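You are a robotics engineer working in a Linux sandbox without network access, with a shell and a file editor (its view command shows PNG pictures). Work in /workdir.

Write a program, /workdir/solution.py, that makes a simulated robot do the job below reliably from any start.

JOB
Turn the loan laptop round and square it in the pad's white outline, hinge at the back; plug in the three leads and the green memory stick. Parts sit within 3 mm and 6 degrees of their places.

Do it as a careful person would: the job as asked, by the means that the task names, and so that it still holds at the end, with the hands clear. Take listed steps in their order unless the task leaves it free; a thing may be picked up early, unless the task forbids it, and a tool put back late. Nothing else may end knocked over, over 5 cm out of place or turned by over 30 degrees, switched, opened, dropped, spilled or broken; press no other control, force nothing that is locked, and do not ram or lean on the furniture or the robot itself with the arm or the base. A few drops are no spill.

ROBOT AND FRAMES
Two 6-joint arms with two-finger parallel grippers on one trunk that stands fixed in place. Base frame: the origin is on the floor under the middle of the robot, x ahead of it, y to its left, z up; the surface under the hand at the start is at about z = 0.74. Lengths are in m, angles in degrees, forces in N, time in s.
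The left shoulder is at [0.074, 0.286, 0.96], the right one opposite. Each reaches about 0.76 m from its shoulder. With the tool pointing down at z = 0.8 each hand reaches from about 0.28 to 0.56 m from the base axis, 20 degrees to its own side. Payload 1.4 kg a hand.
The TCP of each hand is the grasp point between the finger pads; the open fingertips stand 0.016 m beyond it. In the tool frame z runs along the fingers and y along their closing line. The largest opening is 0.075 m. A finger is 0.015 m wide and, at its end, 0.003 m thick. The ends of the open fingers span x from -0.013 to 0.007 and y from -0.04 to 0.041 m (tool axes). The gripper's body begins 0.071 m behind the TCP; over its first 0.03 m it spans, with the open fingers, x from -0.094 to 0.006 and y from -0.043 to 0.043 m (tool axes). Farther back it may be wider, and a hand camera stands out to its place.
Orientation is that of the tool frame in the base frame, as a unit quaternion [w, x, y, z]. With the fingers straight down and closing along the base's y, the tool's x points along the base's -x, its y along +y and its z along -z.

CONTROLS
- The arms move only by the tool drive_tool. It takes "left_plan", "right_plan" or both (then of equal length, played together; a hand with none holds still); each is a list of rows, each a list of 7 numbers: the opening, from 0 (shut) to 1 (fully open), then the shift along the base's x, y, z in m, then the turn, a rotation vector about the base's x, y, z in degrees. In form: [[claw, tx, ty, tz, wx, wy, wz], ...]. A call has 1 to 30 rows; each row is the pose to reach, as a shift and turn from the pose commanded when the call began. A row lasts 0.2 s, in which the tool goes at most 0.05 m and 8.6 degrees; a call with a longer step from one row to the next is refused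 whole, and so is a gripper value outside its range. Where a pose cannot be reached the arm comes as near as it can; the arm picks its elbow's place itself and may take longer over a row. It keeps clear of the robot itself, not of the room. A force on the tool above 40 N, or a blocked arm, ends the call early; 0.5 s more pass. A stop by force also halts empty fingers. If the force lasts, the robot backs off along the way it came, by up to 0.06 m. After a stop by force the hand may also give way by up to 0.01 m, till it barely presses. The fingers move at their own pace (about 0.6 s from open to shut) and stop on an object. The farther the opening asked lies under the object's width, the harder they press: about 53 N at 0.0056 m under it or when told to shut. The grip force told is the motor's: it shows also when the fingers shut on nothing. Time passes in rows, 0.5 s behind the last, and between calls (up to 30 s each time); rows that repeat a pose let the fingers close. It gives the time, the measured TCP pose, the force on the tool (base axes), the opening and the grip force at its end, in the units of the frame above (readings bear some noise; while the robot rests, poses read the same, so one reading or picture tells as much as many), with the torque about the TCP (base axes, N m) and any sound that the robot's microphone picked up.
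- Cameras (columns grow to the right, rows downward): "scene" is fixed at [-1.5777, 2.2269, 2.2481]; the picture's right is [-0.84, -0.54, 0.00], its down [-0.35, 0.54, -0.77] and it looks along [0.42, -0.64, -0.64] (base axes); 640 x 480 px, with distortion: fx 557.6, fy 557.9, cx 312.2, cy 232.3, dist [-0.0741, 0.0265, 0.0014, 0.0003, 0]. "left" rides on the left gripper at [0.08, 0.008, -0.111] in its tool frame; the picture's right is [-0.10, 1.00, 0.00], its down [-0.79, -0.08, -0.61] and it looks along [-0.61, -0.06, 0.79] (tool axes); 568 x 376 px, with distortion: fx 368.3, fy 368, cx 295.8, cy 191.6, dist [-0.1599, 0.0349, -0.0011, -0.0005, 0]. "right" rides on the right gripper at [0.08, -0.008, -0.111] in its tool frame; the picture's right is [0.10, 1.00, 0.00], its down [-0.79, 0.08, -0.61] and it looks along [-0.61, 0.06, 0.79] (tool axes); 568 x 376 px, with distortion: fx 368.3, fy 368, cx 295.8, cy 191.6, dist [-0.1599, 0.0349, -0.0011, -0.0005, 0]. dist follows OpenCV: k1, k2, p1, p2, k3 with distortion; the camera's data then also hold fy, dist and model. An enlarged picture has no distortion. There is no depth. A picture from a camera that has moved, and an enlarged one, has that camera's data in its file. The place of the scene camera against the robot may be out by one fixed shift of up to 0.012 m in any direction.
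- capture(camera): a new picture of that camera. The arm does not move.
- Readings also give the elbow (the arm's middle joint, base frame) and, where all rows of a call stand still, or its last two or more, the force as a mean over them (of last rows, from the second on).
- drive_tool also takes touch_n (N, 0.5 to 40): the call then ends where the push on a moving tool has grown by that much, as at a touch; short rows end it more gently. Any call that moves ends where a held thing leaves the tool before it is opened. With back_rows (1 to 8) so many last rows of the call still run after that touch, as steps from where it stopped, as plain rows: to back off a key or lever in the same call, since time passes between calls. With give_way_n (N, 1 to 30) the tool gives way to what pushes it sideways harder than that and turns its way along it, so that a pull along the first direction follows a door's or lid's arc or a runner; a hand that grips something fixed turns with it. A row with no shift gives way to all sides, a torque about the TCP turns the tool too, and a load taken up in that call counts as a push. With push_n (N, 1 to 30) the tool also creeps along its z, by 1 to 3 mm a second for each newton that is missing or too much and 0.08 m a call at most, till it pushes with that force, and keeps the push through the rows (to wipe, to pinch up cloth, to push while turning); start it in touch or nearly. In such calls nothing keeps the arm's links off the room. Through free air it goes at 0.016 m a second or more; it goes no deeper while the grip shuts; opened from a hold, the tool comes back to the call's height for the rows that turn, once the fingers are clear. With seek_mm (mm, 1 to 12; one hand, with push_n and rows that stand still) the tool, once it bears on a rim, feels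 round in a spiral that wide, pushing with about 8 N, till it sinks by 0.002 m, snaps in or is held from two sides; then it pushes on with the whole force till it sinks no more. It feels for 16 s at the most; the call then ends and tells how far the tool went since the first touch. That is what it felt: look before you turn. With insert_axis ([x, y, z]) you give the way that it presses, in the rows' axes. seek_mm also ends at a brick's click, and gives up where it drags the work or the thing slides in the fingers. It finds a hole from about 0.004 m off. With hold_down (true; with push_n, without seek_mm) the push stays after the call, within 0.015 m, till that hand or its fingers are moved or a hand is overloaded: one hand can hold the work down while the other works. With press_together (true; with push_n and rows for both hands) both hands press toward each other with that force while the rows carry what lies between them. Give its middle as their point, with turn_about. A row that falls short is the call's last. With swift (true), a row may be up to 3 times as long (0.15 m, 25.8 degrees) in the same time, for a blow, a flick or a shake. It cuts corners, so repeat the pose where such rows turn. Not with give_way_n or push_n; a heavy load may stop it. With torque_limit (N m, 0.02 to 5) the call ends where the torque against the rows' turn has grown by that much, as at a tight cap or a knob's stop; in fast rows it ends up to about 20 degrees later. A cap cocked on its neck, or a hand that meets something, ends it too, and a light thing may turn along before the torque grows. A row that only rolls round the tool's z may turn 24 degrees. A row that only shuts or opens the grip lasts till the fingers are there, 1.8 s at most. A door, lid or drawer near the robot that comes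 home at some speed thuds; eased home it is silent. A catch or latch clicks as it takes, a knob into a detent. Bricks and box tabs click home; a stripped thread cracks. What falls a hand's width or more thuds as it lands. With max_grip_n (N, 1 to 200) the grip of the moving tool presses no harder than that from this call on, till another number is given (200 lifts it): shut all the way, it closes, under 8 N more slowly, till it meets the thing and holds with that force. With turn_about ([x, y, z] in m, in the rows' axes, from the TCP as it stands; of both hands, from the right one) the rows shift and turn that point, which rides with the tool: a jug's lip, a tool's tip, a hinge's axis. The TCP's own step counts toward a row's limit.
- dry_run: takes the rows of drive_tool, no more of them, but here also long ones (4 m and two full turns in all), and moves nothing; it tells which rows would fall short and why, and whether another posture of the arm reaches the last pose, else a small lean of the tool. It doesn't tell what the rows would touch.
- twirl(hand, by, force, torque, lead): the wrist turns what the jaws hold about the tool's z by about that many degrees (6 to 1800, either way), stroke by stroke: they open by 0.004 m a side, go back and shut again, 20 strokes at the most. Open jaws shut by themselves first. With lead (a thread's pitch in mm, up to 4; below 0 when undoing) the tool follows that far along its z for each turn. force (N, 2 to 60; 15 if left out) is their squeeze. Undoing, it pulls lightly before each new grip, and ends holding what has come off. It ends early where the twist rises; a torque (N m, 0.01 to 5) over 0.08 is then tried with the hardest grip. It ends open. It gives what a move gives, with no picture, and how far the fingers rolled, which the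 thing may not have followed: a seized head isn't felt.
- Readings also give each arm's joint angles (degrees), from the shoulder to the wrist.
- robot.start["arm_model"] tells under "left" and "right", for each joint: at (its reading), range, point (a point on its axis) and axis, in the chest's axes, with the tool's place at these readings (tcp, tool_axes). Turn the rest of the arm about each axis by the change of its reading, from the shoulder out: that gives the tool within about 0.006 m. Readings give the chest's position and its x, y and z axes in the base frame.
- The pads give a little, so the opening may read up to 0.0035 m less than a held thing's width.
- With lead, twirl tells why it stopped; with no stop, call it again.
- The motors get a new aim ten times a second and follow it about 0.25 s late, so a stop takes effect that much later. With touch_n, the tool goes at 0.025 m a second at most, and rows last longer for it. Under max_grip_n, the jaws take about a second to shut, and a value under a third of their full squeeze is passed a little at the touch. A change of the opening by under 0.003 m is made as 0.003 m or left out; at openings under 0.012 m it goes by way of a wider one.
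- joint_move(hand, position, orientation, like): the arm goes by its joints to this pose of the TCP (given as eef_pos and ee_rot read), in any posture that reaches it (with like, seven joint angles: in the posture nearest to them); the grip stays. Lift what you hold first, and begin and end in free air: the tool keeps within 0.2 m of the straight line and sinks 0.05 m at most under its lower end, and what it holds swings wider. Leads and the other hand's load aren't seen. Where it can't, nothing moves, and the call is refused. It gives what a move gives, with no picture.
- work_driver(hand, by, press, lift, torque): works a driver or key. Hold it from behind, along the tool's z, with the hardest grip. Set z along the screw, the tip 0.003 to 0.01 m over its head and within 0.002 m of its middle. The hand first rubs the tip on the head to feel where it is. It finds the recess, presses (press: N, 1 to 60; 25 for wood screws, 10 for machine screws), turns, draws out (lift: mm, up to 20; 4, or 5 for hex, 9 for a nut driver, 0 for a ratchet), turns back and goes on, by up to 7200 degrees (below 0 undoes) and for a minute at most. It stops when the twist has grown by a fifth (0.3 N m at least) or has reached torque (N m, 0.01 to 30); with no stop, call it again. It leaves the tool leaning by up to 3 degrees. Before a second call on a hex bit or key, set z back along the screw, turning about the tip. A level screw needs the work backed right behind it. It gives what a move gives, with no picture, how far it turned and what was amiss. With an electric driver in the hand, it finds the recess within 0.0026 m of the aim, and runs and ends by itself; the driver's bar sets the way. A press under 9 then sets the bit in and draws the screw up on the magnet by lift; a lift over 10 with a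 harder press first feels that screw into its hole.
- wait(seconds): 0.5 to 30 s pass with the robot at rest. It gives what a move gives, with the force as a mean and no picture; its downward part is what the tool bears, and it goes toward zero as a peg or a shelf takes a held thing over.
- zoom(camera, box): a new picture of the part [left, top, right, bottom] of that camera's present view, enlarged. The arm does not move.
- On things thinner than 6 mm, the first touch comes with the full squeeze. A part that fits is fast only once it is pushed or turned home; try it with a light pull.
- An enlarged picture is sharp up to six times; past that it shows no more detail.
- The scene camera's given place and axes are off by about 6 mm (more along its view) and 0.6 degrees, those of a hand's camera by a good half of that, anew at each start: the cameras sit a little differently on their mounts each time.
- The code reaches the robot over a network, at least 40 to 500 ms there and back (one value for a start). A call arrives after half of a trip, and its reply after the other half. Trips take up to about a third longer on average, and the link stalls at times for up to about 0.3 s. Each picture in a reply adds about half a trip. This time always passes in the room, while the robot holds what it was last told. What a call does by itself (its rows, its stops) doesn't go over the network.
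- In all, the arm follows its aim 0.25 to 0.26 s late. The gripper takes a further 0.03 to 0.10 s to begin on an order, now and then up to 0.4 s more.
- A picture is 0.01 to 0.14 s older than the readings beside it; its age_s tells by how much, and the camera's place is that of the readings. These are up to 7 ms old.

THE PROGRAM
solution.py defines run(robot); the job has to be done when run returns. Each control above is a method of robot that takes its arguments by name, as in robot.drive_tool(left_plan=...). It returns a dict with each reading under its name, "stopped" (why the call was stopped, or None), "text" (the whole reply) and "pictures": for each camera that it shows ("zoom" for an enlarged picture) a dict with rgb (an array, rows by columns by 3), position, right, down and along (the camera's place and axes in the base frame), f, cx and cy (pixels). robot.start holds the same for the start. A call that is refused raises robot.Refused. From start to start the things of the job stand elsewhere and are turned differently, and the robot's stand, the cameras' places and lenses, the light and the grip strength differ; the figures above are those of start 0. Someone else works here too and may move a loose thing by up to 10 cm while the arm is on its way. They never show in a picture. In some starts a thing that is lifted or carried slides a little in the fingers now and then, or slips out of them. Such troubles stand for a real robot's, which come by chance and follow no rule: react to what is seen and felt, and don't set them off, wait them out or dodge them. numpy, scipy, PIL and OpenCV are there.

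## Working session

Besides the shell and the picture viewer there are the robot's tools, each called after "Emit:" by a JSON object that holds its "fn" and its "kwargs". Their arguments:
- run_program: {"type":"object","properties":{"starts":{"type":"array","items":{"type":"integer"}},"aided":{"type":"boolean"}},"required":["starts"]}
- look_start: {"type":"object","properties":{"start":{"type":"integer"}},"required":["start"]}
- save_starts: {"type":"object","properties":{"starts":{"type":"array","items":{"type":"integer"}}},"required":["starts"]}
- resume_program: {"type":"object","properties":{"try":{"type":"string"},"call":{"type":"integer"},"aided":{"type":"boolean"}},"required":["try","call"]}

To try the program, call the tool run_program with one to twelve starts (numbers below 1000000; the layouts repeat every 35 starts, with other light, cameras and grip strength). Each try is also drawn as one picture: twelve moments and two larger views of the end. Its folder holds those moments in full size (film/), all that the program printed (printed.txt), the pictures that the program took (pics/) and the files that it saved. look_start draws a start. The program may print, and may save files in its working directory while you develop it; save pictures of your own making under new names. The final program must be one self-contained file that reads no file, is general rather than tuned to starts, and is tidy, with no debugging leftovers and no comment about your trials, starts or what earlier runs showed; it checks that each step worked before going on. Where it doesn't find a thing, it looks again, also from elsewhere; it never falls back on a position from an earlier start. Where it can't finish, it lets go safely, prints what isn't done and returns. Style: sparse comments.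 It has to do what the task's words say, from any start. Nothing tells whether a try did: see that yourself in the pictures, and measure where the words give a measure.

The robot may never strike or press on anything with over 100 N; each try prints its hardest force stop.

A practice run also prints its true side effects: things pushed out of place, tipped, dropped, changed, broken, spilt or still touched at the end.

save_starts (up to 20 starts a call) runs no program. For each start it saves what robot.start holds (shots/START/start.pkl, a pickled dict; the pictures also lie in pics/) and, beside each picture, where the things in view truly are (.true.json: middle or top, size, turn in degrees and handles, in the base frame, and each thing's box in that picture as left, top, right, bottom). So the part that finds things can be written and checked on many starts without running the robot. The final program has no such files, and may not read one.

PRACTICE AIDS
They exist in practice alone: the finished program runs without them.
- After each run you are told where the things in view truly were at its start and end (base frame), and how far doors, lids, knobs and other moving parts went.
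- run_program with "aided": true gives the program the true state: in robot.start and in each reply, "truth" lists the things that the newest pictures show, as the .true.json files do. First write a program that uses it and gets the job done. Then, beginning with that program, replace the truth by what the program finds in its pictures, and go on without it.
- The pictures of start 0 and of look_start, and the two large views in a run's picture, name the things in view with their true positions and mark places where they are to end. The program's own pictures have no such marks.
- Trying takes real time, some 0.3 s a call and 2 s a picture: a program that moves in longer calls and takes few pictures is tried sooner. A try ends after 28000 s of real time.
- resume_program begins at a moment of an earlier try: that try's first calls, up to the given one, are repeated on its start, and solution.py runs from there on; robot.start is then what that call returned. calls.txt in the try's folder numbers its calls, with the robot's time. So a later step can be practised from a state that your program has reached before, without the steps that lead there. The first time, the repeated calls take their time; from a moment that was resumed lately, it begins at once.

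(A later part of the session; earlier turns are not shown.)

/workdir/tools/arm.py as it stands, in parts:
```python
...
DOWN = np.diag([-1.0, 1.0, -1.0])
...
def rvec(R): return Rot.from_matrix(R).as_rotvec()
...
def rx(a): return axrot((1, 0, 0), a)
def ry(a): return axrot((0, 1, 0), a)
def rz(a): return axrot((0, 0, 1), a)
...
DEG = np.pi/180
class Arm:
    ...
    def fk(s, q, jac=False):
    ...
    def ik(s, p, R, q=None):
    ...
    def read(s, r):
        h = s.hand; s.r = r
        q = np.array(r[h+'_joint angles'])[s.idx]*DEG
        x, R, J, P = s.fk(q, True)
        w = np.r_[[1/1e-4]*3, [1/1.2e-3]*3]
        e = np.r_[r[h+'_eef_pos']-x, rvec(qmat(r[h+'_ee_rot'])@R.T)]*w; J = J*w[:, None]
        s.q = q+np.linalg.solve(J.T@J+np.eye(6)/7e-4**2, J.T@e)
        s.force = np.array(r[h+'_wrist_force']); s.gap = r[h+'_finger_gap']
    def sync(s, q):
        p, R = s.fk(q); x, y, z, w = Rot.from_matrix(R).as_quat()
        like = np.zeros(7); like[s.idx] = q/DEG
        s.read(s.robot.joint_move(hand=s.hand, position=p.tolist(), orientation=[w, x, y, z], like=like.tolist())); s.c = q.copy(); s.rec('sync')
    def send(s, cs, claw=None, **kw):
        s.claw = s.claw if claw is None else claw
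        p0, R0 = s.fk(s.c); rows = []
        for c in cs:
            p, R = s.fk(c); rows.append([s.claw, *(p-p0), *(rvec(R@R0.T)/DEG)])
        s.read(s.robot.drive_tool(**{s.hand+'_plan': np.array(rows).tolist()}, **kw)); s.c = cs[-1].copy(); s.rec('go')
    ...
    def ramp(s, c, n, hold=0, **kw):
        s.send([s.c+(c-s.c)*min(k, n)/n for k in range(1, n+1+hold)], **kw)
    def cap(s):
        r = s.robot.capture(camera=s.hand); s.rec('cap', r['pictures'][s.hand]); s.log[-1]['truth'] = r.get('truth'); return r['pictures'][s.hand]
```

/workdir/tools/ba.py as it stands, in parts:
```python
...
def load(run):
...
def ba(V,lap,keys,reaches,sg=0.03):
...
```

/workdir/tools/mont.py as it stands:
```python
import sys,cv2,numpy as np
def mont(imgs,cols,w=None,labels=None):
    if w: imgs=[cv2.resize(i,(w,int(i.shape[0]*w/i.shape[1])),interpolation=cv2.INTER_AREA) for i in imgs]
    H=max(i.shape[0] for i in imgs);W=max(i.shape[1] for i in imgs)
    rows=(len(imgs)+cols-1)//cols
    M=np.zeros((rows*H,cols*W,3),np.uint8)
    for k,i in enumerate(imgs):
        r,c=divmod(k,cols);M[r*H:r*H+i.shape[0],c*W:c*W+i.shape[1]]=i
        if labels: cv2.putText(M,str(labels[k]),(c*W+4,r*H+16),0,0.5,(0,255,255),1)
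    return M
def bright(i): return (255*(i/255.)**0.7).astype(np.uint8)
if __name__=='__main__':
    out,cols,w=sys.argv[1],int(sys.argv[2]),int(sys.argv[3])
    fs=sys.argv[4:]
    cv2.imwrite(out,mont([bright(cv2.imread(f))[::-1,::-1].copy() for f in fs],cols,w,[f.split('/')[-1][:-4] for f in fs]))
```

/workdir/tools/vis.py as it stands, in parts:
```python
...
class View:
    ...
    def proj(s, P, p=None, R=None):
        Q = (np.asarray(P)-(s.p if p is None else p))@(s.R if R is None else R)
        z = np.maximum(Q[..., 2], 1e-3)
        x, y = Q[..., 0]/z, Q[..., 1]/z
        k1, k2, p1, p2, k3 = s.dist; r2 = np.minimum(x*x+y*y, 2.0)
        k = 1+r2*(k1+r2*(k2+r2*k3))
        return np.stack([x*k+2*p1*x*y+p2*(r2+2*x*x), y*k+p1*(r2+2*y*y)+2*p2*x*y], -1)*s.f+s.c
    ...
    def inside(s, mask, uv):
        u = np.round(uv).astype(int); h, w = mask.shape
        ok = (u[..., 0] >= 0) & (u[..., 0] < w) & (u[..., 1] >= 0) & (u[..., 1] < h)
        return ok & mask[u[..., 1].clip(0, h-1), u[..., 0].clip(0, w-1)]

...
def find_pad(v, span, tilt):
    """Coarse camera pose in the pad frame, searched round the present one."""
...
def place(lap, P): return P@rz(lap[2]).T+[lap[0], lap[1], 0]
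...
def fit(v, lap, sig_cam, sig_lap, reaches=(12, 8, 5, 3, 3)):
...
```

View /workdir/view/m.png

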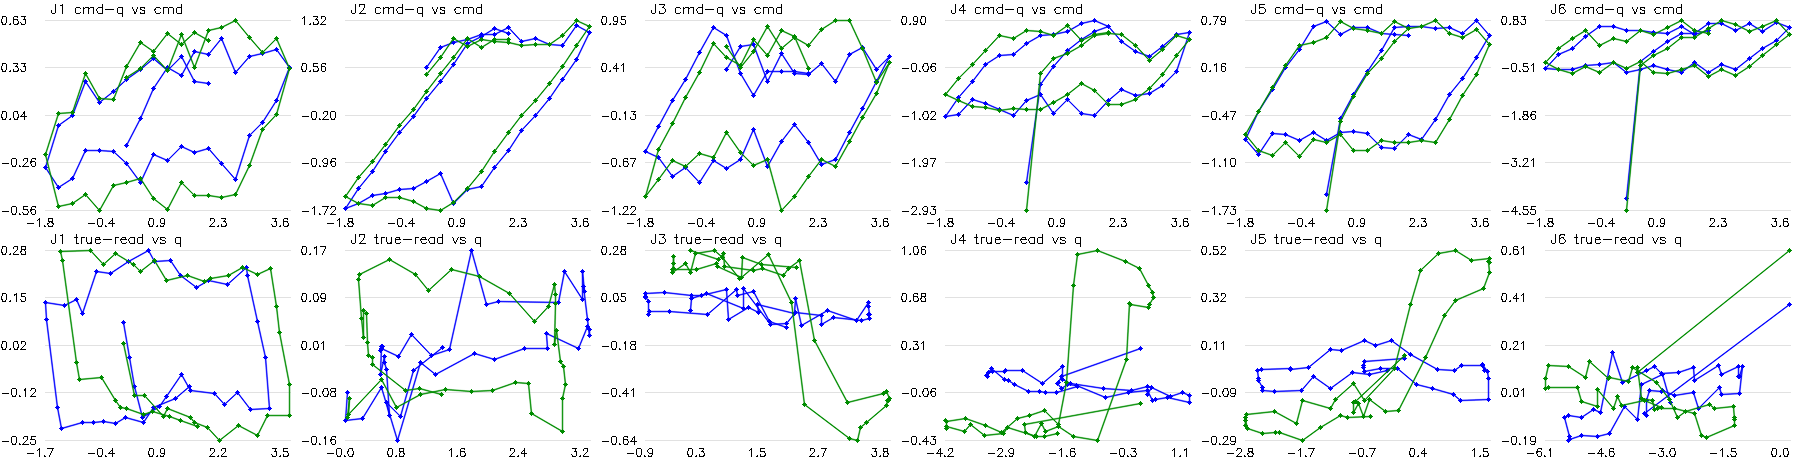

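```bash
cd /workdir; cat > tools/e6.py <<'E'
np.set_printoptions(precision=2,suppress=True,linewidth=200)
KP=np.array([80,80,80,10,10,10.])
def run(robot):
    log=[]; L=Arm(robot,'left',log); A=Arm(robot,'right',log)
    def zoom(h,box):
        r=robot.zoom(camera=h,box=box); log.append(dict(what='zoom',hand=h,pic=r['pictures']['zoom']))
    seed=np.array([20,40,80,40,70,-70])*DEG
    def go(a,p,R,claw=None):
        q=a.ik(np.array(p),R); n=int(max(np.abs(q-a.c).max()/DEG/4,np.linalg.norm(a.fk(q)[0]-a.fk(a.c)[0])/0.03))+2; a.ramp(q,min(n,27),3,claw=claw)
    L.sync(L.ik(np.array([0.36,0.12,0.87]),DOWN)); L.ramp(L.c,1,3,claw=0)
    A.sync(A.ik(np.array([0.47,-0.19,0.80]),ry(-15*DEG)@DOWN)); A.cap(); zoom('right',[220,50,370,150])
    go(A,[0.49,-0.20,0.79],rz(-70*DEG)@ry(-15*DEG)@DOWN); A.cap(); zoom('right',[220,50,370,150])
    go(A,[0.40,-0.15,0.88],DOWN)
    go(A,[0.36,0.0,0.85],rz(90*DEG)@ry(-35*DEG)@DOWN); A.cap()
    go(L,[0.36,0.12,0.87],rz(-90*DEG)@DOWN); A.cap()
    go(L,[0.36,0.25,0.9],DOWN)
    go(A,[0.30,-0.1,0.85],rz(120*DEG)@ry(-25*DEG)@DOWN); A.cap()
    go(A,[0.37,-0.1,0.92],rz(90*DEG)@ry(-15*DEG)@DOWN); A.cap()
    for x in (0.26,0.24,0.22,0.20,0.18,0.16):
      for R in (DOWN,rz(-90*DEG)@DOWN):
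        p0,R0=L.fk(L.c); d=np.array([x,0.2,0.765])-p0
        r=robot.dry_run(left_plan=[[0,d[0],d[1],0,*(rvec(R@R0.T)/DEG)],[0,*d,*(rvec(R@R0.T)/DEG)]]); print(x,r['text'][:300],r.keys())
    go(L,[0.415,0.47,0.85],DOWN); go(L,[0.415,0.47,0.765],DOWN); go(L,[0.415,0.445,0.768],DOWN)
    def show():
        A.cap(); T={t['name']:t for t in log[-1]['truth']}.get('loan laptop',{})
        print('p',L.fk(L.q)[0]*1000,'dq',(L.c-L.q)/DEG,'F',L.force,T.get('centre'),T.get('yaw'))
    q0=L.c.copy(); J=L.fk(q0,True)[2]
    for F in range(2,20,2):
        L.ramp(q0+J[:3].T@[0,-F,0]/KP,3,3); show()
    L.ramp(q0,6,3); show()
    pickle.dump(log,open('log.pkl','wb'))
E
cat tools/arm.py tools/e6.py > solution.py
```

```text
(no output)
```

Emit:
{"fn": "run_program", "kwargs": {"starts": [18], "aided": true}}

```text
start 18: the program ran to its end; ended at 76 s after 53 calls; force stops 0; side effects: none; picture: runs/009_start18/film.png
truly, at the start (base frame, m): loan laptop middle [0.415, 0.28, 0.751], turned -95.0 degrees; black power plug middle [0.493, -0.189, 0.746], turned -2.0 degrees; yellow network plug middle [0.422, -0.13, 0.746], turned 0.0 degrees; white screen plug middle [0.349, -0.139, 0.745], turned 7.0 degrees; white screen lead middle [0.495, -0.3, 0.743]; yellow network lead middle [0.537, -0.251, 0.743]; loan laptop lid middle [0.414, 0.281, 0.764], turned to -0.0 degrees (shut 0.0, open 110.0); black power lead middle [0.586, -0.23, 0.743]
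truly, at the end (base frame, m): loan laptop middle [0.413, 0.225, 0.751], turned -93.0 degrees; black power plug middle [0.493, -0.189, 0.746], turned -2.0 degrees; yellow network plug middle [0.422, -0.13, 0.746], turned 0.0 degrees; white screen plug middle [0.349, -0.139, 0.745], turned 7.0 degrees; loan laptop lid middle [0.412, 0.226, 0.764], turned to -0.0 degrees (shut 0.0, open 110.0); yellow network lead middle [0.537, -0.251, 0.743]; white screen lead middle [0.495, -0.3, 0.743]; black power lead middle [0.586, -0.23, 0.743]; loan desk leaflet middle [0.734, 0.27, 0.873], turned -90.0 degrees
truly, parts that move: loan laptop lid turns from 0 (shut) to 110 (open) degrees: -0 at the start, -0 to -0 on the way, -0 at the end
 here; it does with the tool turned by [-5.0, 14.0, 0.0] degrees about the base axes) dict_keys(['stopped', 'text', 'left hand would fall short', 'truth', 'pictures'])
0.18 left hand would fall short: row 2 (row 2: the arm would meet the robot's body; short by 0.062 m and 0.0 degrees; no clear posture reaches the last pose from here; it does with the tool turned by [-14.0, 6.0, 0.0] degrees about the base axes) dict_keys(['stopped', 'text', 'left hand would fall short', 'truth', 'pictures'])
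0.18 left hand would fall short: row 2 (row 2: the arm would meet the robot's body; short by 0.074 m and 0.0 degrees; no clear posture reaches the last pose from here; it does with the tool turned by [-11.0, 28.0, 0.0] degrees about the base axes) dict_keys(['stopped', 'text', 'left hand would fall short', 'truth', 'pictures'])
0.16 left hand would fall short: row 2 (row 2: the arm would meet the robot's body; short by 0.113 m and 0.0 degrees; no clear posture reaches the last pose from here) dict_keys(['stopped', 'text', 'left hand would fall short', 'truth', 'pictures'])
0.16 left hand would fall short: row 2 (row 2: the arm would meet the robot's body; short by 0.112 m and 0.0 degrees; no clear posture reaches the last pose from here) dict_keys(['stopped', 'text', 'left hand would fall short', 'truth', 'pictures'])
p [404.64 446.71 760.14] dq [  3.64  -1.27   0.28   0.47  -1.1  -17.25] F [ 1.9  2.3 -0.9] [0.415, 0.28, 0.751] -95.0
p [404.21 445.83 759.88] dq [  4.11  -1.23   0.44   1.3   -2.79 -16.83] F [1.4 3.  0.6] [0.415, 0.28, 0.751] -95.0
p [404.28 445.2  759.84] dq [  4.57  -1.16   0.65   2.19  -4.48 -16.36] F [0.8 5.  0.3] [0.415, 0.28, 0.751] -95.0
p [404.17 444.83 759.89] dq [  5.05  -1.05   0.82   3.09  -6.24 -15.87] F [-0.1  7.6 -0.2] [0.415, 0.28, 0.751] -95.0
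p [404.31 444.26 759.89] dq [  5.51  -0.96   0.99   4.02  -7.96 -15.42] F [3.1 8.8 0.3] [0.415, 0.28, 0.751] -95.0
p [404.38 439.58 760.36] dq [  5.72  -0.74   0.98   4.75  -9.02 -15.25] F [3.2 9.2 1.1] [0.415, 0.276, 0.751] -95.0
p [403.58 414.97 762.24] dq [  4.91  -0.61   0.76   3.93  -6.23 -15.82] F [ 0.9  5.  -0.4] [0.414, 0.247, 0.751] -94.0
p [400.69 401.73 764.89] dq [  4.77  -0.53   0.89   3.19  -5.72 -16.23] F [ 1.   4.9 -0.7] [0.414, 0.237, 0.751] -93.0
p [397.73 390.79 765.7 ] dq [  4.65  -0.38   0.52   3.39  -5.73 -16.03] F [ 1.8  5.  -0.1] [0.413, 0.225, 0.751] -93.0
p [401.94 444.64 759.87] dq [  3.01  -1.19  -0.43  -0.58   0.53 -18.45] F [ 0.3 -0.5 -1.4] [0.413, 0.225, 0.751] -93.0
```

```bash
cd /workdir; d=$(ls -d runs/* | tail -1); head -12 $d/printed.txt;  python3 tools/mont.py view/m.png 3 500 $(ls $d/pics/*.png | tail -n +4 | sed -n '2p;4,8p')
```

```text
0.26 every row is in reach dict_keys(['stopped', 'text', 'every row is in reach', 'truth', 'pictures'])
0.26 every row is in reach dict_keys(['stopped', 'text', 'every row is in reach', 'truth', 'pictures'])
0.24 every row is in reach dict_keys(['stopped', 'text', 'every row is in reach', 'truth', 'pictures'])
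0.24 every row is in reach dict_keys(['stopped', 'text', 'every row is in reach', 'truth', 'pictures'])
0.22 every row is in reach dict_keys(['stopped', 'text', 'every row is in reach', 'truth', 'pictures'])
0.22 every row is in reach dict_keys(['stopped', 'text', 'every row is in reach', 'truth', 'pictures'])
0.2 every row is in reach dict_keys(['stopped', 'text', 'every row is in reach', 'truth', 'pictures'])
0.2 left hand would fall short: row 2 (row 2: the arm would meet the robot's body; short by 0.03 m and 0.0 degrees; no clear posture reaches the last pose from here; it does with the tool turned by [-5.0, 14.0, 0.0] degrees about the base axes) dict_keys(['stopped', 'text', 'left hand would fall short', 'truth', 'pictures'])
0.18 left hand would fall short: row 2 (row 2: the arm would meet the robot's body; short by 0.062 m and 0.0 degrees; no clear posture reaches the last pose from here; it does with the tool turned by [-14.0, 6.0, 0.0] degrees about the base axes) dict_keys(['stopped', 'text', 'left hand would fall short', 'truth', 'pictures'])
0.18 left hand would fall short: row 2 (row 2: the arm would meet the robot's body; short by 0.074 m and 0.0 degrees; no clear posture reaches the last pose from here; it does with the tool turned by [-11.0, 28.0, 0.0] degrees about the base axes) dict_keys(['stopped', 'text', 'left hand would fall short', 'truth', 'pictures'])
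0.16 left hand would fall short: row 2 (row 2: the arm would meet the robot's body; short by 0.113 m and 0.0 degrees; no clear posture reaches the last pose from here) dict_keys(['stopped', 'text', 'left hand would fall short', 'truth', 'pictures'])
0.16 left hand would fall short: row 2 (row 2: the arm would meet the robot's body; short by 0.112 m and 0.0 degrees; no clear posture reaches the last pose from here) dict_keys(['stopped', 'text', 'left hand would fall short', 'truth', 'pictures'])
```

View /workdir/view/m.png

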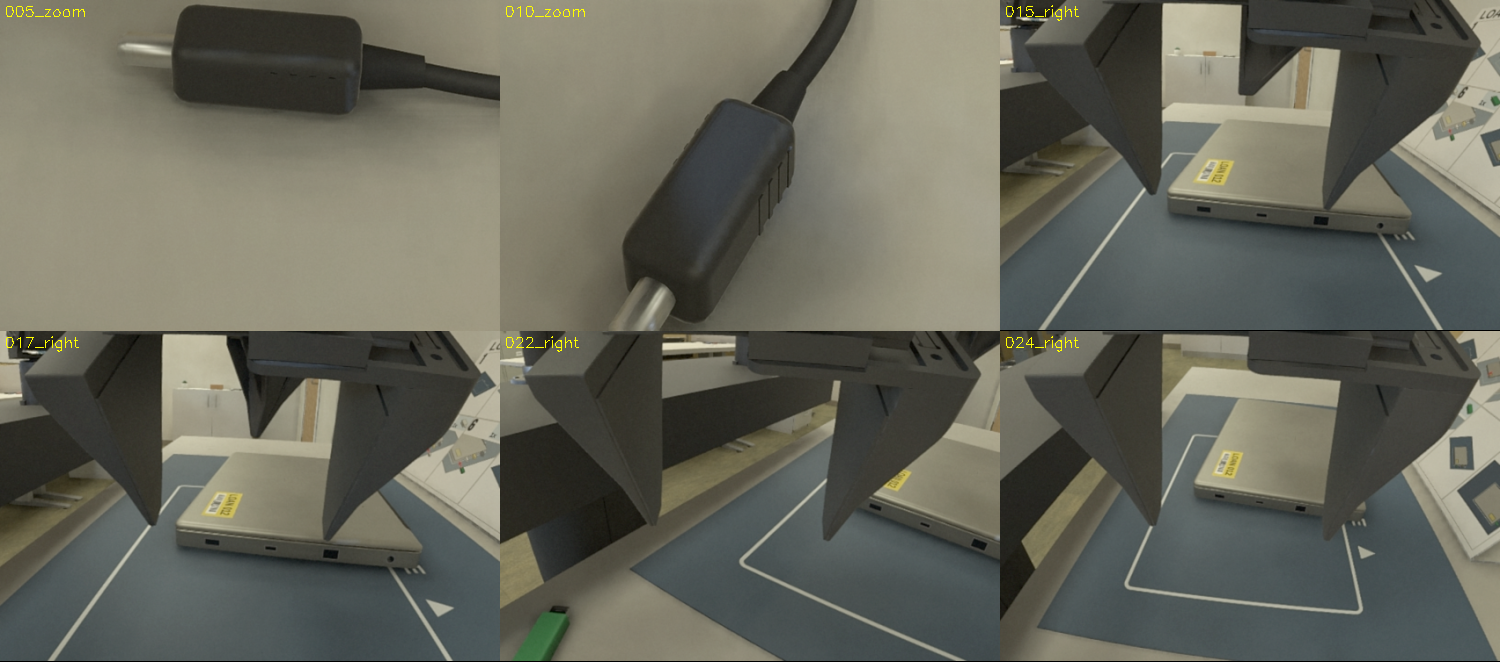

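```bash
cd /workdir; cat > /tmp/t.py <<'E'
import pickle,numpy as np
np.set_printoptions(precision=1,suppress=True,linewidth=200)
for l in pickle.load(open('runs/009_start18/log.pkl','rb')):
    if l['what']=='go':
        t=[x for x in l['r']['text'].split('\n') if not x.startswith(('left_','right_','chest','clock')) and 'allow' not in x]
        if t: print(l['hand'],np.degrees(l['c']),t,[k for k in l['r'] if not k.startswith(('left_','right_','chest','clock'))])
E
./py /tmp/t.py
cat > tools/e7.py <<'E'
np.set_printoptions(precision=1,suppress=True,linewidth=200)
KP=np.array([80,80,80,10,10,10.])
def run(robot):
    log=[]; L=Arm(robot,'left',log); A=Arm(robot,'right',log)
    def go(a,p,R,claw=None):
        q=a.ik(np.array(p),R); n=int(max(np.abs(q-a.c).max()/DEG/4,np.linalg.norm(a.fk(q)[0]-a.fk(a.c)[0])/0.03))+2; a.ramp(q,min(n,27),3,claw=claw)
    L.sync(L.ik(np.array([0.36,0.3,0.87]),DOWN)); L.ramp(L.c,1,3,claw=0)
    A.sync(A.ik(np.array([0.37,-0.1,0.92]),rz(90*DEG)@ry(-15*DEG)@DOWN,np.array([20,40,80,40,70,-70])*DEG)); A.cap()
    def lap(): return {t['name']:t for t in L.r['truth']}.get('loan laptop',{})
    for trial,(lean,dF) in enumerate(((0,0.5),(15,0.5),(15,0.25))):
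        c=lap()['centre']; R=rx(-lean*DEG)@DOWN
        def at(y,z): return np.array([c[0]+0.003,c[1]+y,z])-R[:,2]*0.016
        go(L,at(0.19,0.82),R); go(L,at(0.19,0.752),R); go(L,at(0.165,0.755),R)
        q0=L.c.copy(); J=L.fk(q0,True)[2]; F=3; out=[]
        while F<16:
            F+=dF; L.ramp(q0+J[:3].T@[0,-F,0]/KP,1,0); p,Rr=L.fk(L.q); p=p+Rr[:,2]*0.016
            out.append(f"{F}:{(L.c-L.q)[4]/DEG:.1f}/{p[1]*1000:.0f}/{(c[1]-lap()['centre'][1])*1000:.0f}")
            if c[1]-lap()['centre'][1]>0.03: break
        print('tip z',p[2],' '.join(out))
        L.ramp(q0,6,3); go(L,at(0.19,0.82),R); L.read(robot.wait(seconds=5))
    pickle.dump(log,open('log.pkl','wb'))
E
cat tools/arm.py tools/e7.py > solution.py
```

```text
left [ 36.8  26.4  97.3  56.3  90.  -53.2] ['left hand out of reach, approached as far as the arm can: row 18 (row 18: the arm would meet the other arm; short by 0.002 m and 5.0 degrees)'] ['stopped', 'text', 'left hand out of reach, approached as far as the arm can', "left joints allow a turn about the tool's z of", 'truth']
```

Emit:
{"fn": "run_program", "kwargs": {"starts": [18], "aided": true}}

```text
start 18: the program ran to its end; ended at 122 s after 84 calls; force stops 0; side effects: none; picture: runs/010_start18/film.png
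truly, at the start (base frame, m): loan laptop middle [0.415, 0.28, 0.751], turned -95.0 degrees; black power plug middle [0.493, -0.189, 0.746], turned -2.0 degrees; yellow network plug middle [0.422, -0.13, 0.746], turned 0.0 degrees; white screen plug middle [0.349, -0.139, 0.745], turned 7.0 degrees; white screen lead middle [0.495, -0.3, 0.743]; yellow network lead middle [0.537, -0.251, 0.743]; loan laptop lid middle [0.414, 0.281, 0.764], turned to -0.0 degrees (shut 0.0, open 110.0); black power lead middle [0.586, -0.23, 0.743]
truly, at the end (base frame, m): loan laptop middle [0.473, 0.15, 0.751], turned -94.0 degrees; black power plug middle [0.493, -0.189, 0.746], turned -2.0 degrees; yellow network plug middle [0.422, -0.13, 0.746], turned 0.0 degrees; white screen plug middle [0.349, -0.139, 0.745], turned 7.0 degrees; loan laptop lid middle [0.472, 0.15, 0.764], turned to -0.0 degrees (shut 0.0, open 110.0); loan desk leaflet middle [0.734, 0.27, 0.873], turned -90.0 degrees; yellow network lead middle [0.537, -0.251, 0.743]; white screen lead middle [0.495, -0.3, 0.743]; black power lead middle [0.586, -0.23, 0.743]
truly, parts that move: loan laptop lid turns from 0 (shut) to 110 (open) degrees: -0 at the start, -0 to -0 on the way, -0 at the end
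tip z 0.7481477845691301 3.5:-1.0/431/62
tip z 0.7523110131171307 3.5:-2.8/379/0 4.0:-3.2/379/0 4.5:-3.7/379/0 5.0:-4.1/379/0 5.5:-4.5/378/0 6.0:-4.9/378/0 6.5:-5.4/378/0 7.0:-5.8/378/0 7.5:-6.0/377/0 8.0:-5.9/371/6 8.5:-6.1/369/8 9.0:-5.9/367/10 9.5:-5.8/364/13 10.0:-5.9/362/15 10.5:-5.8/358/19 11.0:-5.7/355/22 11.5:-5.4/351/26 12.0:-5.8/351/26 12.5:-5.6/347/30 13.0:-5.7/344/33
tip z 0.7591370444676667 3.25:-2.1/346/0 3.5:-2.4/346/0 3.75:-2.5/345/0 4.0:-2.7/345/0 4.25:-3.0/345/0 4.5:-3.2/345/0 4.75:-3.4/345/0 5.0:-3.6/345/0 5.25:-3.9/345/0 5.5:-4.1/345/0 5.75:-4.2/344/0 6.0:-4.5/344/0 6.25:-4.7/344/0 6.5:-4.9/344/0 6.75:-5.1/344/0 7.0:-5.4/344/0 7.25:-5.6/344/0 7.5:-5.7/343/1 7.75:-5.8/342/2 8.0:-6.1/342/2 8.25:-5.7/336/8 8.5:-5.8/336/8 8.75:-6.1/336/8 9.0:-6.3/336/8 9.25:-6.1/335/9 9.5:-6.4/335/9 9.75:-5.8/329/15 10.0:-5.9/329/15 10.25:-5.8/328/16 10.5:-6.0/328/16 10.75:-6.1/327/16 11.0:-6.2/326/17 11.25:-5.8/323/21 11.5:-6.1/322/21 11.75:-6.2/322/22 12.0:-6.4/322/22 12.25:-6.2/320/23 12.5:-5.6/316/27 12.75:-5.8/316/27 13.0:-6.0/315/28 13.25:-5.5/310/33
```

```bash
cd /workdir; cat > tools/e7.py <<'E'
np.set_printoptions(precision=1,suppress=True,linewidth=200)
KP=np.array([80,80,80,10,10,10.])
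def run(robot):
    log=[]; L=Arm(robot,'left',log); A=Arm(robot,'right',log)
    def go(a,p,R,claw=None):
        q=a.ik(np.array(p),R); n=int(max(np.abs(q-a.c).max()/DEG/4,np.linalg.norm(a.fk(q)[0]-a.fk(a.c)[0])/0.03))+2; a.ramp(q,min(n,27),3,claw=claw)
    L.sync(L.ik(np.array([0.36,0.3,0.87]),DOWN)); L.ramp(L.c,1,3,claw=0)
    A.sync(A.ik(np.array([0.37,-0.1,0.92]),rz(90*DEG)@ry(-15*DEG)@DOWN,np.array([20,40,80,40,70,-70])*DEG)); A.cap()
    def lap(): return {t['name']:t for t in L.r['truth']}.get('loan laptop',{})
    def tip(): p,Rr=L.fk(L.q); return p+Rr[:,2]*0.016
    go(L,[0.415,0.47,0.83],DOWN);go(L,[0.415,0.47,0.80],DOWN);go(L,[0.415,0.47,0.83],DOWN)
    for trial,(off,dur) in enumerate(((0,1),(0,2),(0.085,1))):
        c=lap()['centre']; R=rx(-15*DEG)@DOWN
        def at(y,z): return np.array([c[0]+off,c[1]+y,z])-R[:,2]*0.016
        go(L,at(0.195,0.82),R); go(L,at(0.195,0.752),R); go(L,at(0.160,0.755),R)
        q0=L.c.copy(); J=L.fk(q0,True)[2]; F=2; out=[]; u=J[:3].T@[0,-1,0]/KP
        L.ramp(q0+2*u,2,3); 
        for k in range(26):
            y=tip()[1]; b=L.c.copy()
            L.send([b+F*u]*dur+[b]*3); d=y-tip()[1]
            out.append(f"{F}:{d*1000:.1f}/{(c[1]-lap()['centre'][1])*1000:.0f}")
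            if d>0.0003: L.ramp(L.c+np.linalg.solve(J,[0,-d,0,0,0,0]),1,1)
            if d<0.0006: F=min(F+0.5,8)
        print('tip z',tip()[2],' '.join(out),lap())
        L.ramp(q0,6,3); go(L,at(0.19,0.82),R)
    c=lap()['centre']; R=rx(-15*DEG)@DOWN; off=-0.085
    go(L,at(0.195,0.82),R); go(L,at(0.195,0.752),R); print(lap())
    for y in (0.14,0.12,0.10,0.08,0.06):
        go(L,at(y,0.755),R); print(tip()*1000,L.force,(L.c-L.q)/DEG,lap()['centre'],lap()['yaw'])
    pickle.dump(log,open('log.pkl','wb'))
E
cat tools/arm.py tools/e7.py > solution.py
```

```text
(no output)
```

Emit:
{"fn": "run_program", "kwargs": {"starts": [18], "aided": true}}

```text
start 18: the program ran to its end; ended at 281 s after 173 calls; force stops 0; side effects: loan laptop lid is still touched; picture: runs/011_start18/film.png
truly, at the start (base frame, m): loan laptop middle [0.415, 0.28, 0.751], turned -95.0 degrees; black power plug middle [0.493, -0.189, 0.746], turned -2.0 degrees; yellow network plug middle [0.422, -0.13, 0.746], turned 0.0 degrees; white screen plug middle [0.349, -0.139, 0.745], turned 7.0 degrees; white screen lead middle [0.495, -0.3, 0.743]; yellow network lead middle [0.537, -0.251, 0.743]; loan laptop lid middle [0.414, 0.281, 0.764], turned to -0.0 degrees (shut 0.0, open 110.0); black power lead middle [0.586, -0.23, 0.743]
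truly, at the end (base frame, m): loan laptop middle [0.445, 0.082, 0.751], turned -82.0 degrees; black power plug middle [0.493, -0.189, 0.746], turned -2.0 degrees; yellow network plug middle [0.422, -0.13, 0.746], turned 0.0 degrees; white screen plug middle [0.349, -0.139, 0.745], turned 7.0 degrees; loan laptop lid middle [0.444, 0.082, 0.764], turned to -0.0 degrees (shut 0.0, open 110.0); yellow network lead middle [0.537, -0.251, 0.743]; white screen lead middle [0.495, -0.3, 0.743]; black power lead middle [0.586, -0.23, 0.743]; loan desk leaflet middle [0.734, 0.27, 0.873], turned -90.0 degrees
truly, parts that move: loan laptop lid turns from 0 (shut) to 110 (open) degrees: -0 at the start, -0 to -0 on the way, -0 at the end
tip z 0.7476220585749263 2:-11.0/-15 2.5:0.1/-15 3.0:1.3/-13 3.0:0.4/-13 3.5:2.1/-10 3.5:0.3/-10 4.0:0.5/-9 4.5:3.4/-6 4.5:3.7/-2 4.5:3.9/2 4.5:3.5/6 4.5:2.7/9 4.5:3.0/12 4.5:3.1/16 4.5:2.4/18 4.5:2.3/21 4.5:2.6/23 4.5:3.7/27 4.5:3.1/31 4.5:1.2/32 4.5:3.3/36 4.5:3.5/39 4.5:2.1/42 4.5:3.0/45 4.5:2.0/47 4.5:2.2/50 {'name': 'loan laptop', 'centre': [0.437, 0.23, 0.751], 'size': [0.323, 0.221, 0.019], 'yaw': -86.0, 'tilt': 0, 'foot_top_z': [0.741, 0.76]}
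tip z 0.7494241488055077 2:0.0/0 2.5:-0.0/0 3.0:-0.1/0 3.5:-0.0/0 4.0:0.0/0 4.5:0.3/0 5.0:0.5/0 5.5:4.0/4 5.5:5.1/10 5.5:3.7/14 5.5:3.2/18 5.5:2.7/21 5.5:2.8/24 5.5:2.8/27 5.5:2.6/30 5.5:2.2/32 5.5:3.1/35 5.5:2.7/38 5.5:3.1/42 5.5:2.9/45 5.5:1.2/46 5.5:0.9/47 5.5:0.2/47 6.0:2.8/50 6.0:2.5/53 6.0:2.3/56 {'name': 'loan laptop', 'centre': [0.438, 0.174, 0.751], 'size': [0.323, 0.221, 0.019], 'yaw': -86.0, 'tilt': 0, 'foot_top_z': [0.741, 0.76]}
tip z 0.7452318948969583 2:-0.1/0 2.5:0.1/0 3.0:0.1/0 3.5:1.6/1 3.5:0.3/1 4.0:1.0/2 4.0:0.1/2 4.5:0.2/3 5.0:0.4/3 5.5:0.4/3 6.0:2.3/5 6.0:2.6/7 6.0:3.0/9 6.0:2.1/11 6.0:0.8/12 6.0:0.5/12 6.5:1.5/14 6.5:1.8/15 6.5:2.5/17 6.5:2.6/20 6.5:0.9/21 6.5:1.5/22 6.5:1.7/24 6.5:0.9/24 6.5:1.6/26 6.5:2.7/28 {'name': 'loan laptop', 'centre': [0.436, 0.146, 0.751], 'size': [0.323, 0.221, 0.019], 'yaw': -91.0, 'tilt': 0, 'foot_top_z': [0.741, 0.76]}
{'name': 'loan laptop', 'centre': [0.436, 0.146, 0.751], 'size': [0.323, 0.221, 0.019], 'yaw': -91.0, 'tilt': 0, 'foot_top_z': [0.741, 0.76]}
[350.3 305.5 749.2] [ 2.4  5.  -0.6] [ 1.4 -1.1  0.8 -0.3 -3.5  2.1] [0.436, 0.142, 0.751] -91.0
[348.9 291.  747.3] [ 2.5  4.3 -1.2] [ 1.3 -1.3  0.7 -0.5 -5.5  1.8] [0.437, 0.131, 0.751] -89.0
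[344.8 271.2 746.8] [ 1.5  4.8 -0.7] [ 1.3 -1.1  0.1 -0.9 -5.6  1.5] [0.439, 0.115, 0.751] -86.0
[342.8 250.1 748.1] [-0.2  4.2  0.3] [ 1.2 -0.9  0.1 -1.8 -5.3  1.2] [0.442, 0.096, 0.751] -84.0
[340.1 232.6 750.4] [-0.4  5.3  1.2] [ 1.4 -0.5 -0.1 -2.9 -5.4  1.5] [0.445, 0.082, 0.751] -82.0
```

```bash
cd /workdir; d=$(ls -d runs/* | tail -1); head -3 $d/printed.txt
```

```text
tip z 0.7476220585749263 2:-11.0/-15 2.5:0.1/-15 3.0:1.3/-13 3.0:0.4/-13 3.5:2.1/-10 3.5:0.3/-10 4.0:0.5/-9 4.5:3.4/-6 4.5:3.7/-2 4.5:3.9/2 4.5:3.5/6 4.5:2.7/9 4.5:3.0/12 4.5:3.1/16 4.5:2.4/18 4.5:2.3/21 4.5:2.6/23 4.5:3.7/27 4.5:3.1/31 4.5:1.2/32 4.5:3.3/36 4.5:3.5/39 4.5:2.1/42 4.5:3.0/45 4.5:2.0/47 4.5:2.2/50 {'name': 'loan laptop', 'centre': [0.437, 0.23, 0.751], 'size': [0.323, 0.221, 0.019], 'yaw': -86.0, 'tilt': 0, 'foot_top_z': [0.741, 0.76]}
tip z 0.7494241488055077 2:0.0/0 2.5:-0.0/0 3.0:-0.1/0 3.5:-0.0/0 4.0:0.0/0 4.5:0.3/0 5.0:0.5/0 5.5:4.0/4 5.5:5.1/10 5.5:3.7/14 5.5:3.2/18 5.5:2.7/21 5.5:2.8/24 5.5:2.8/27 5.5:2.6/30 5.5:2.2/32 5.5:3.1/35 5.5:2.7/38 5.5:3.1/42 5.5:2.9/45 5.5:1.2/46 5.5:0.9/47 5.5:0.2/47 6.0:2.8/50 6.0:2.5/53 6.0:2.3/56 {'name': 'loan laptop', 'centre': [0.438, 0.174, 0.751], 'size': [0.323, 0.221, 0.019], 'yaw': -86.0, 'tilt': 0, 'foot_top_z': [0.741, 0.76]}
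tip z 0.7452318948969583 2:-0.1/0 2.5:0.1/0 3.0:0.1/0 3.5:1.6/1 3.5:0.3/1 4.0:1.0/2 4.0:0.1/2 4.5:0.2/3 5.0:0.4/3 5.5:0.4/3 6.0:2.3/5 6.0:2.6/7 6.0:3.0/9 6.0:2.1/11 6.0:0.8/12 6.0:0.5/12 6.5:1.5/14 6.5:1.8/15 6.5:2.5/17 6.5:2.6/20 6.5:0.9/21 6.5:1.5/22 6.5:1.7/24 6.5:0.9/24 6.5:1.6/26 6.5:2.7/28 {'name': 'loan laptop', 'centre': [0.436, 0.146, 0.751], 'size': [0.323, 0.221, 0.019], 'yaw': -91.0, 'tilt': 0, 'foot_top_z': [0.741, 0.76]}
```

```bash
cd /workdir; cat > /tmp/t.py <<'E'
from ba import *
import warnings; warnings.simplefilter('ignore')
D=pickle.load(open('view/ba.pkl','rb'))
def rect_img(v,fn,u,w,s):
    U,W=np.meshgrid(np.arange(u[0],u[1],s),np.arange(w[0],w[1],s if w[1]>w[0] else -s))
    uv=v.proj(fn(U,W)).astype(np.float32)
    im=cv2.remap(bright(v.rgb[:,:,::-1].astype(np.uint8)),uv[...,0],uv[...,1],cv2.INTER_CUBIC)
    return im,v.inside(v.free,uv)
acc=[];
for s in (22,18,1,27):
    V,L=load(f'runs/006_start{s}')
    for v,d in zip(V,D[s]['views']):
        if v.hand!='left' or d['p'][2]<0.25: continue
        v.p,v.R=d['p'],d['R']
        im,ok=rect_img(v,lambda U,W:place(D[s]['lap'],np.stack([W,-U,0*U+0.0265],-1)),(-0.18,0.18),(0.13,-0.13),0.0005)
        acc.append(np.where(ok[...,None],im,np.nan))
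im=np.nan_to_num(np.nanmedian(acc,0)).astype(np.uint8)
for y in np.arange(-0.16,0.17,0.02):
    for x in np.arange(-0.12,0.13,0.02): cv2.circle(im,(int(round((y+0.18)/0.0005)),int(round((0.13-x)/0.0005))),1,(0,0,255),-1)
log=pickle.load(open('runs/005_start32/log.pkl','rb'))
caps=[l for l in log if l['what'] in('cap','zoom') and l['hand']=='right']
lap=D[32]['lap']; out=[]
for l in caps[:6]:
    if l['what']=='cap':
        v=View(l['res']['pictures']['right'],'right',1); v.p=v.p0-[0.47,0.195,0.741]; find_pad(v,0.02,0.05); lp,M,_=fit(v,lap,[0.01]*3+[0.03]*3,[2e-4,2e-4,1e-3]); v0=v
    else:
        v=View(l['res']['pictures']['zoom'],'right',1) if 0 else View.__new__(View); pic=l['res']['pictures']['zoom']
        v.rgb=pic['rgb'];v.f=np.array([pic['f']]*2);v.c=np.array([pic['cx'],pic['cy']]);v.dist=np.zeros(5);v.p=v0.p;v.R=v0.R;v.free=np.ones(v.rgb.shape[:2],bool)
    i2,_=rect_img(v,lambda U,W:place(lp,np.stack([U,0*U-0.161,W],-1)),(-0.12,0.12),(0.03,-0.005),0.0002)
    out.append(i2)
side=np.vstack([out[2],np.max(out[3:],0)])
for x in np.arange(-0.11,0.115,0.01):
    for z in (0,0.01,0.02):
        for o in(0,len(out[2])): cv2.circle(side,(int(round((x+0.12)/0.0002)),o+int(round((0.03-z)/0.0002))),1,(0,0,255),-1)
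cv2.imwrite('view/m.png',np.vstack([np.pad(im,((0,0),(0,side.shape[1]-im.shape[1]),(0,0))),side]))
E
./py /tmp/t.py
```

```text
(no output)
```

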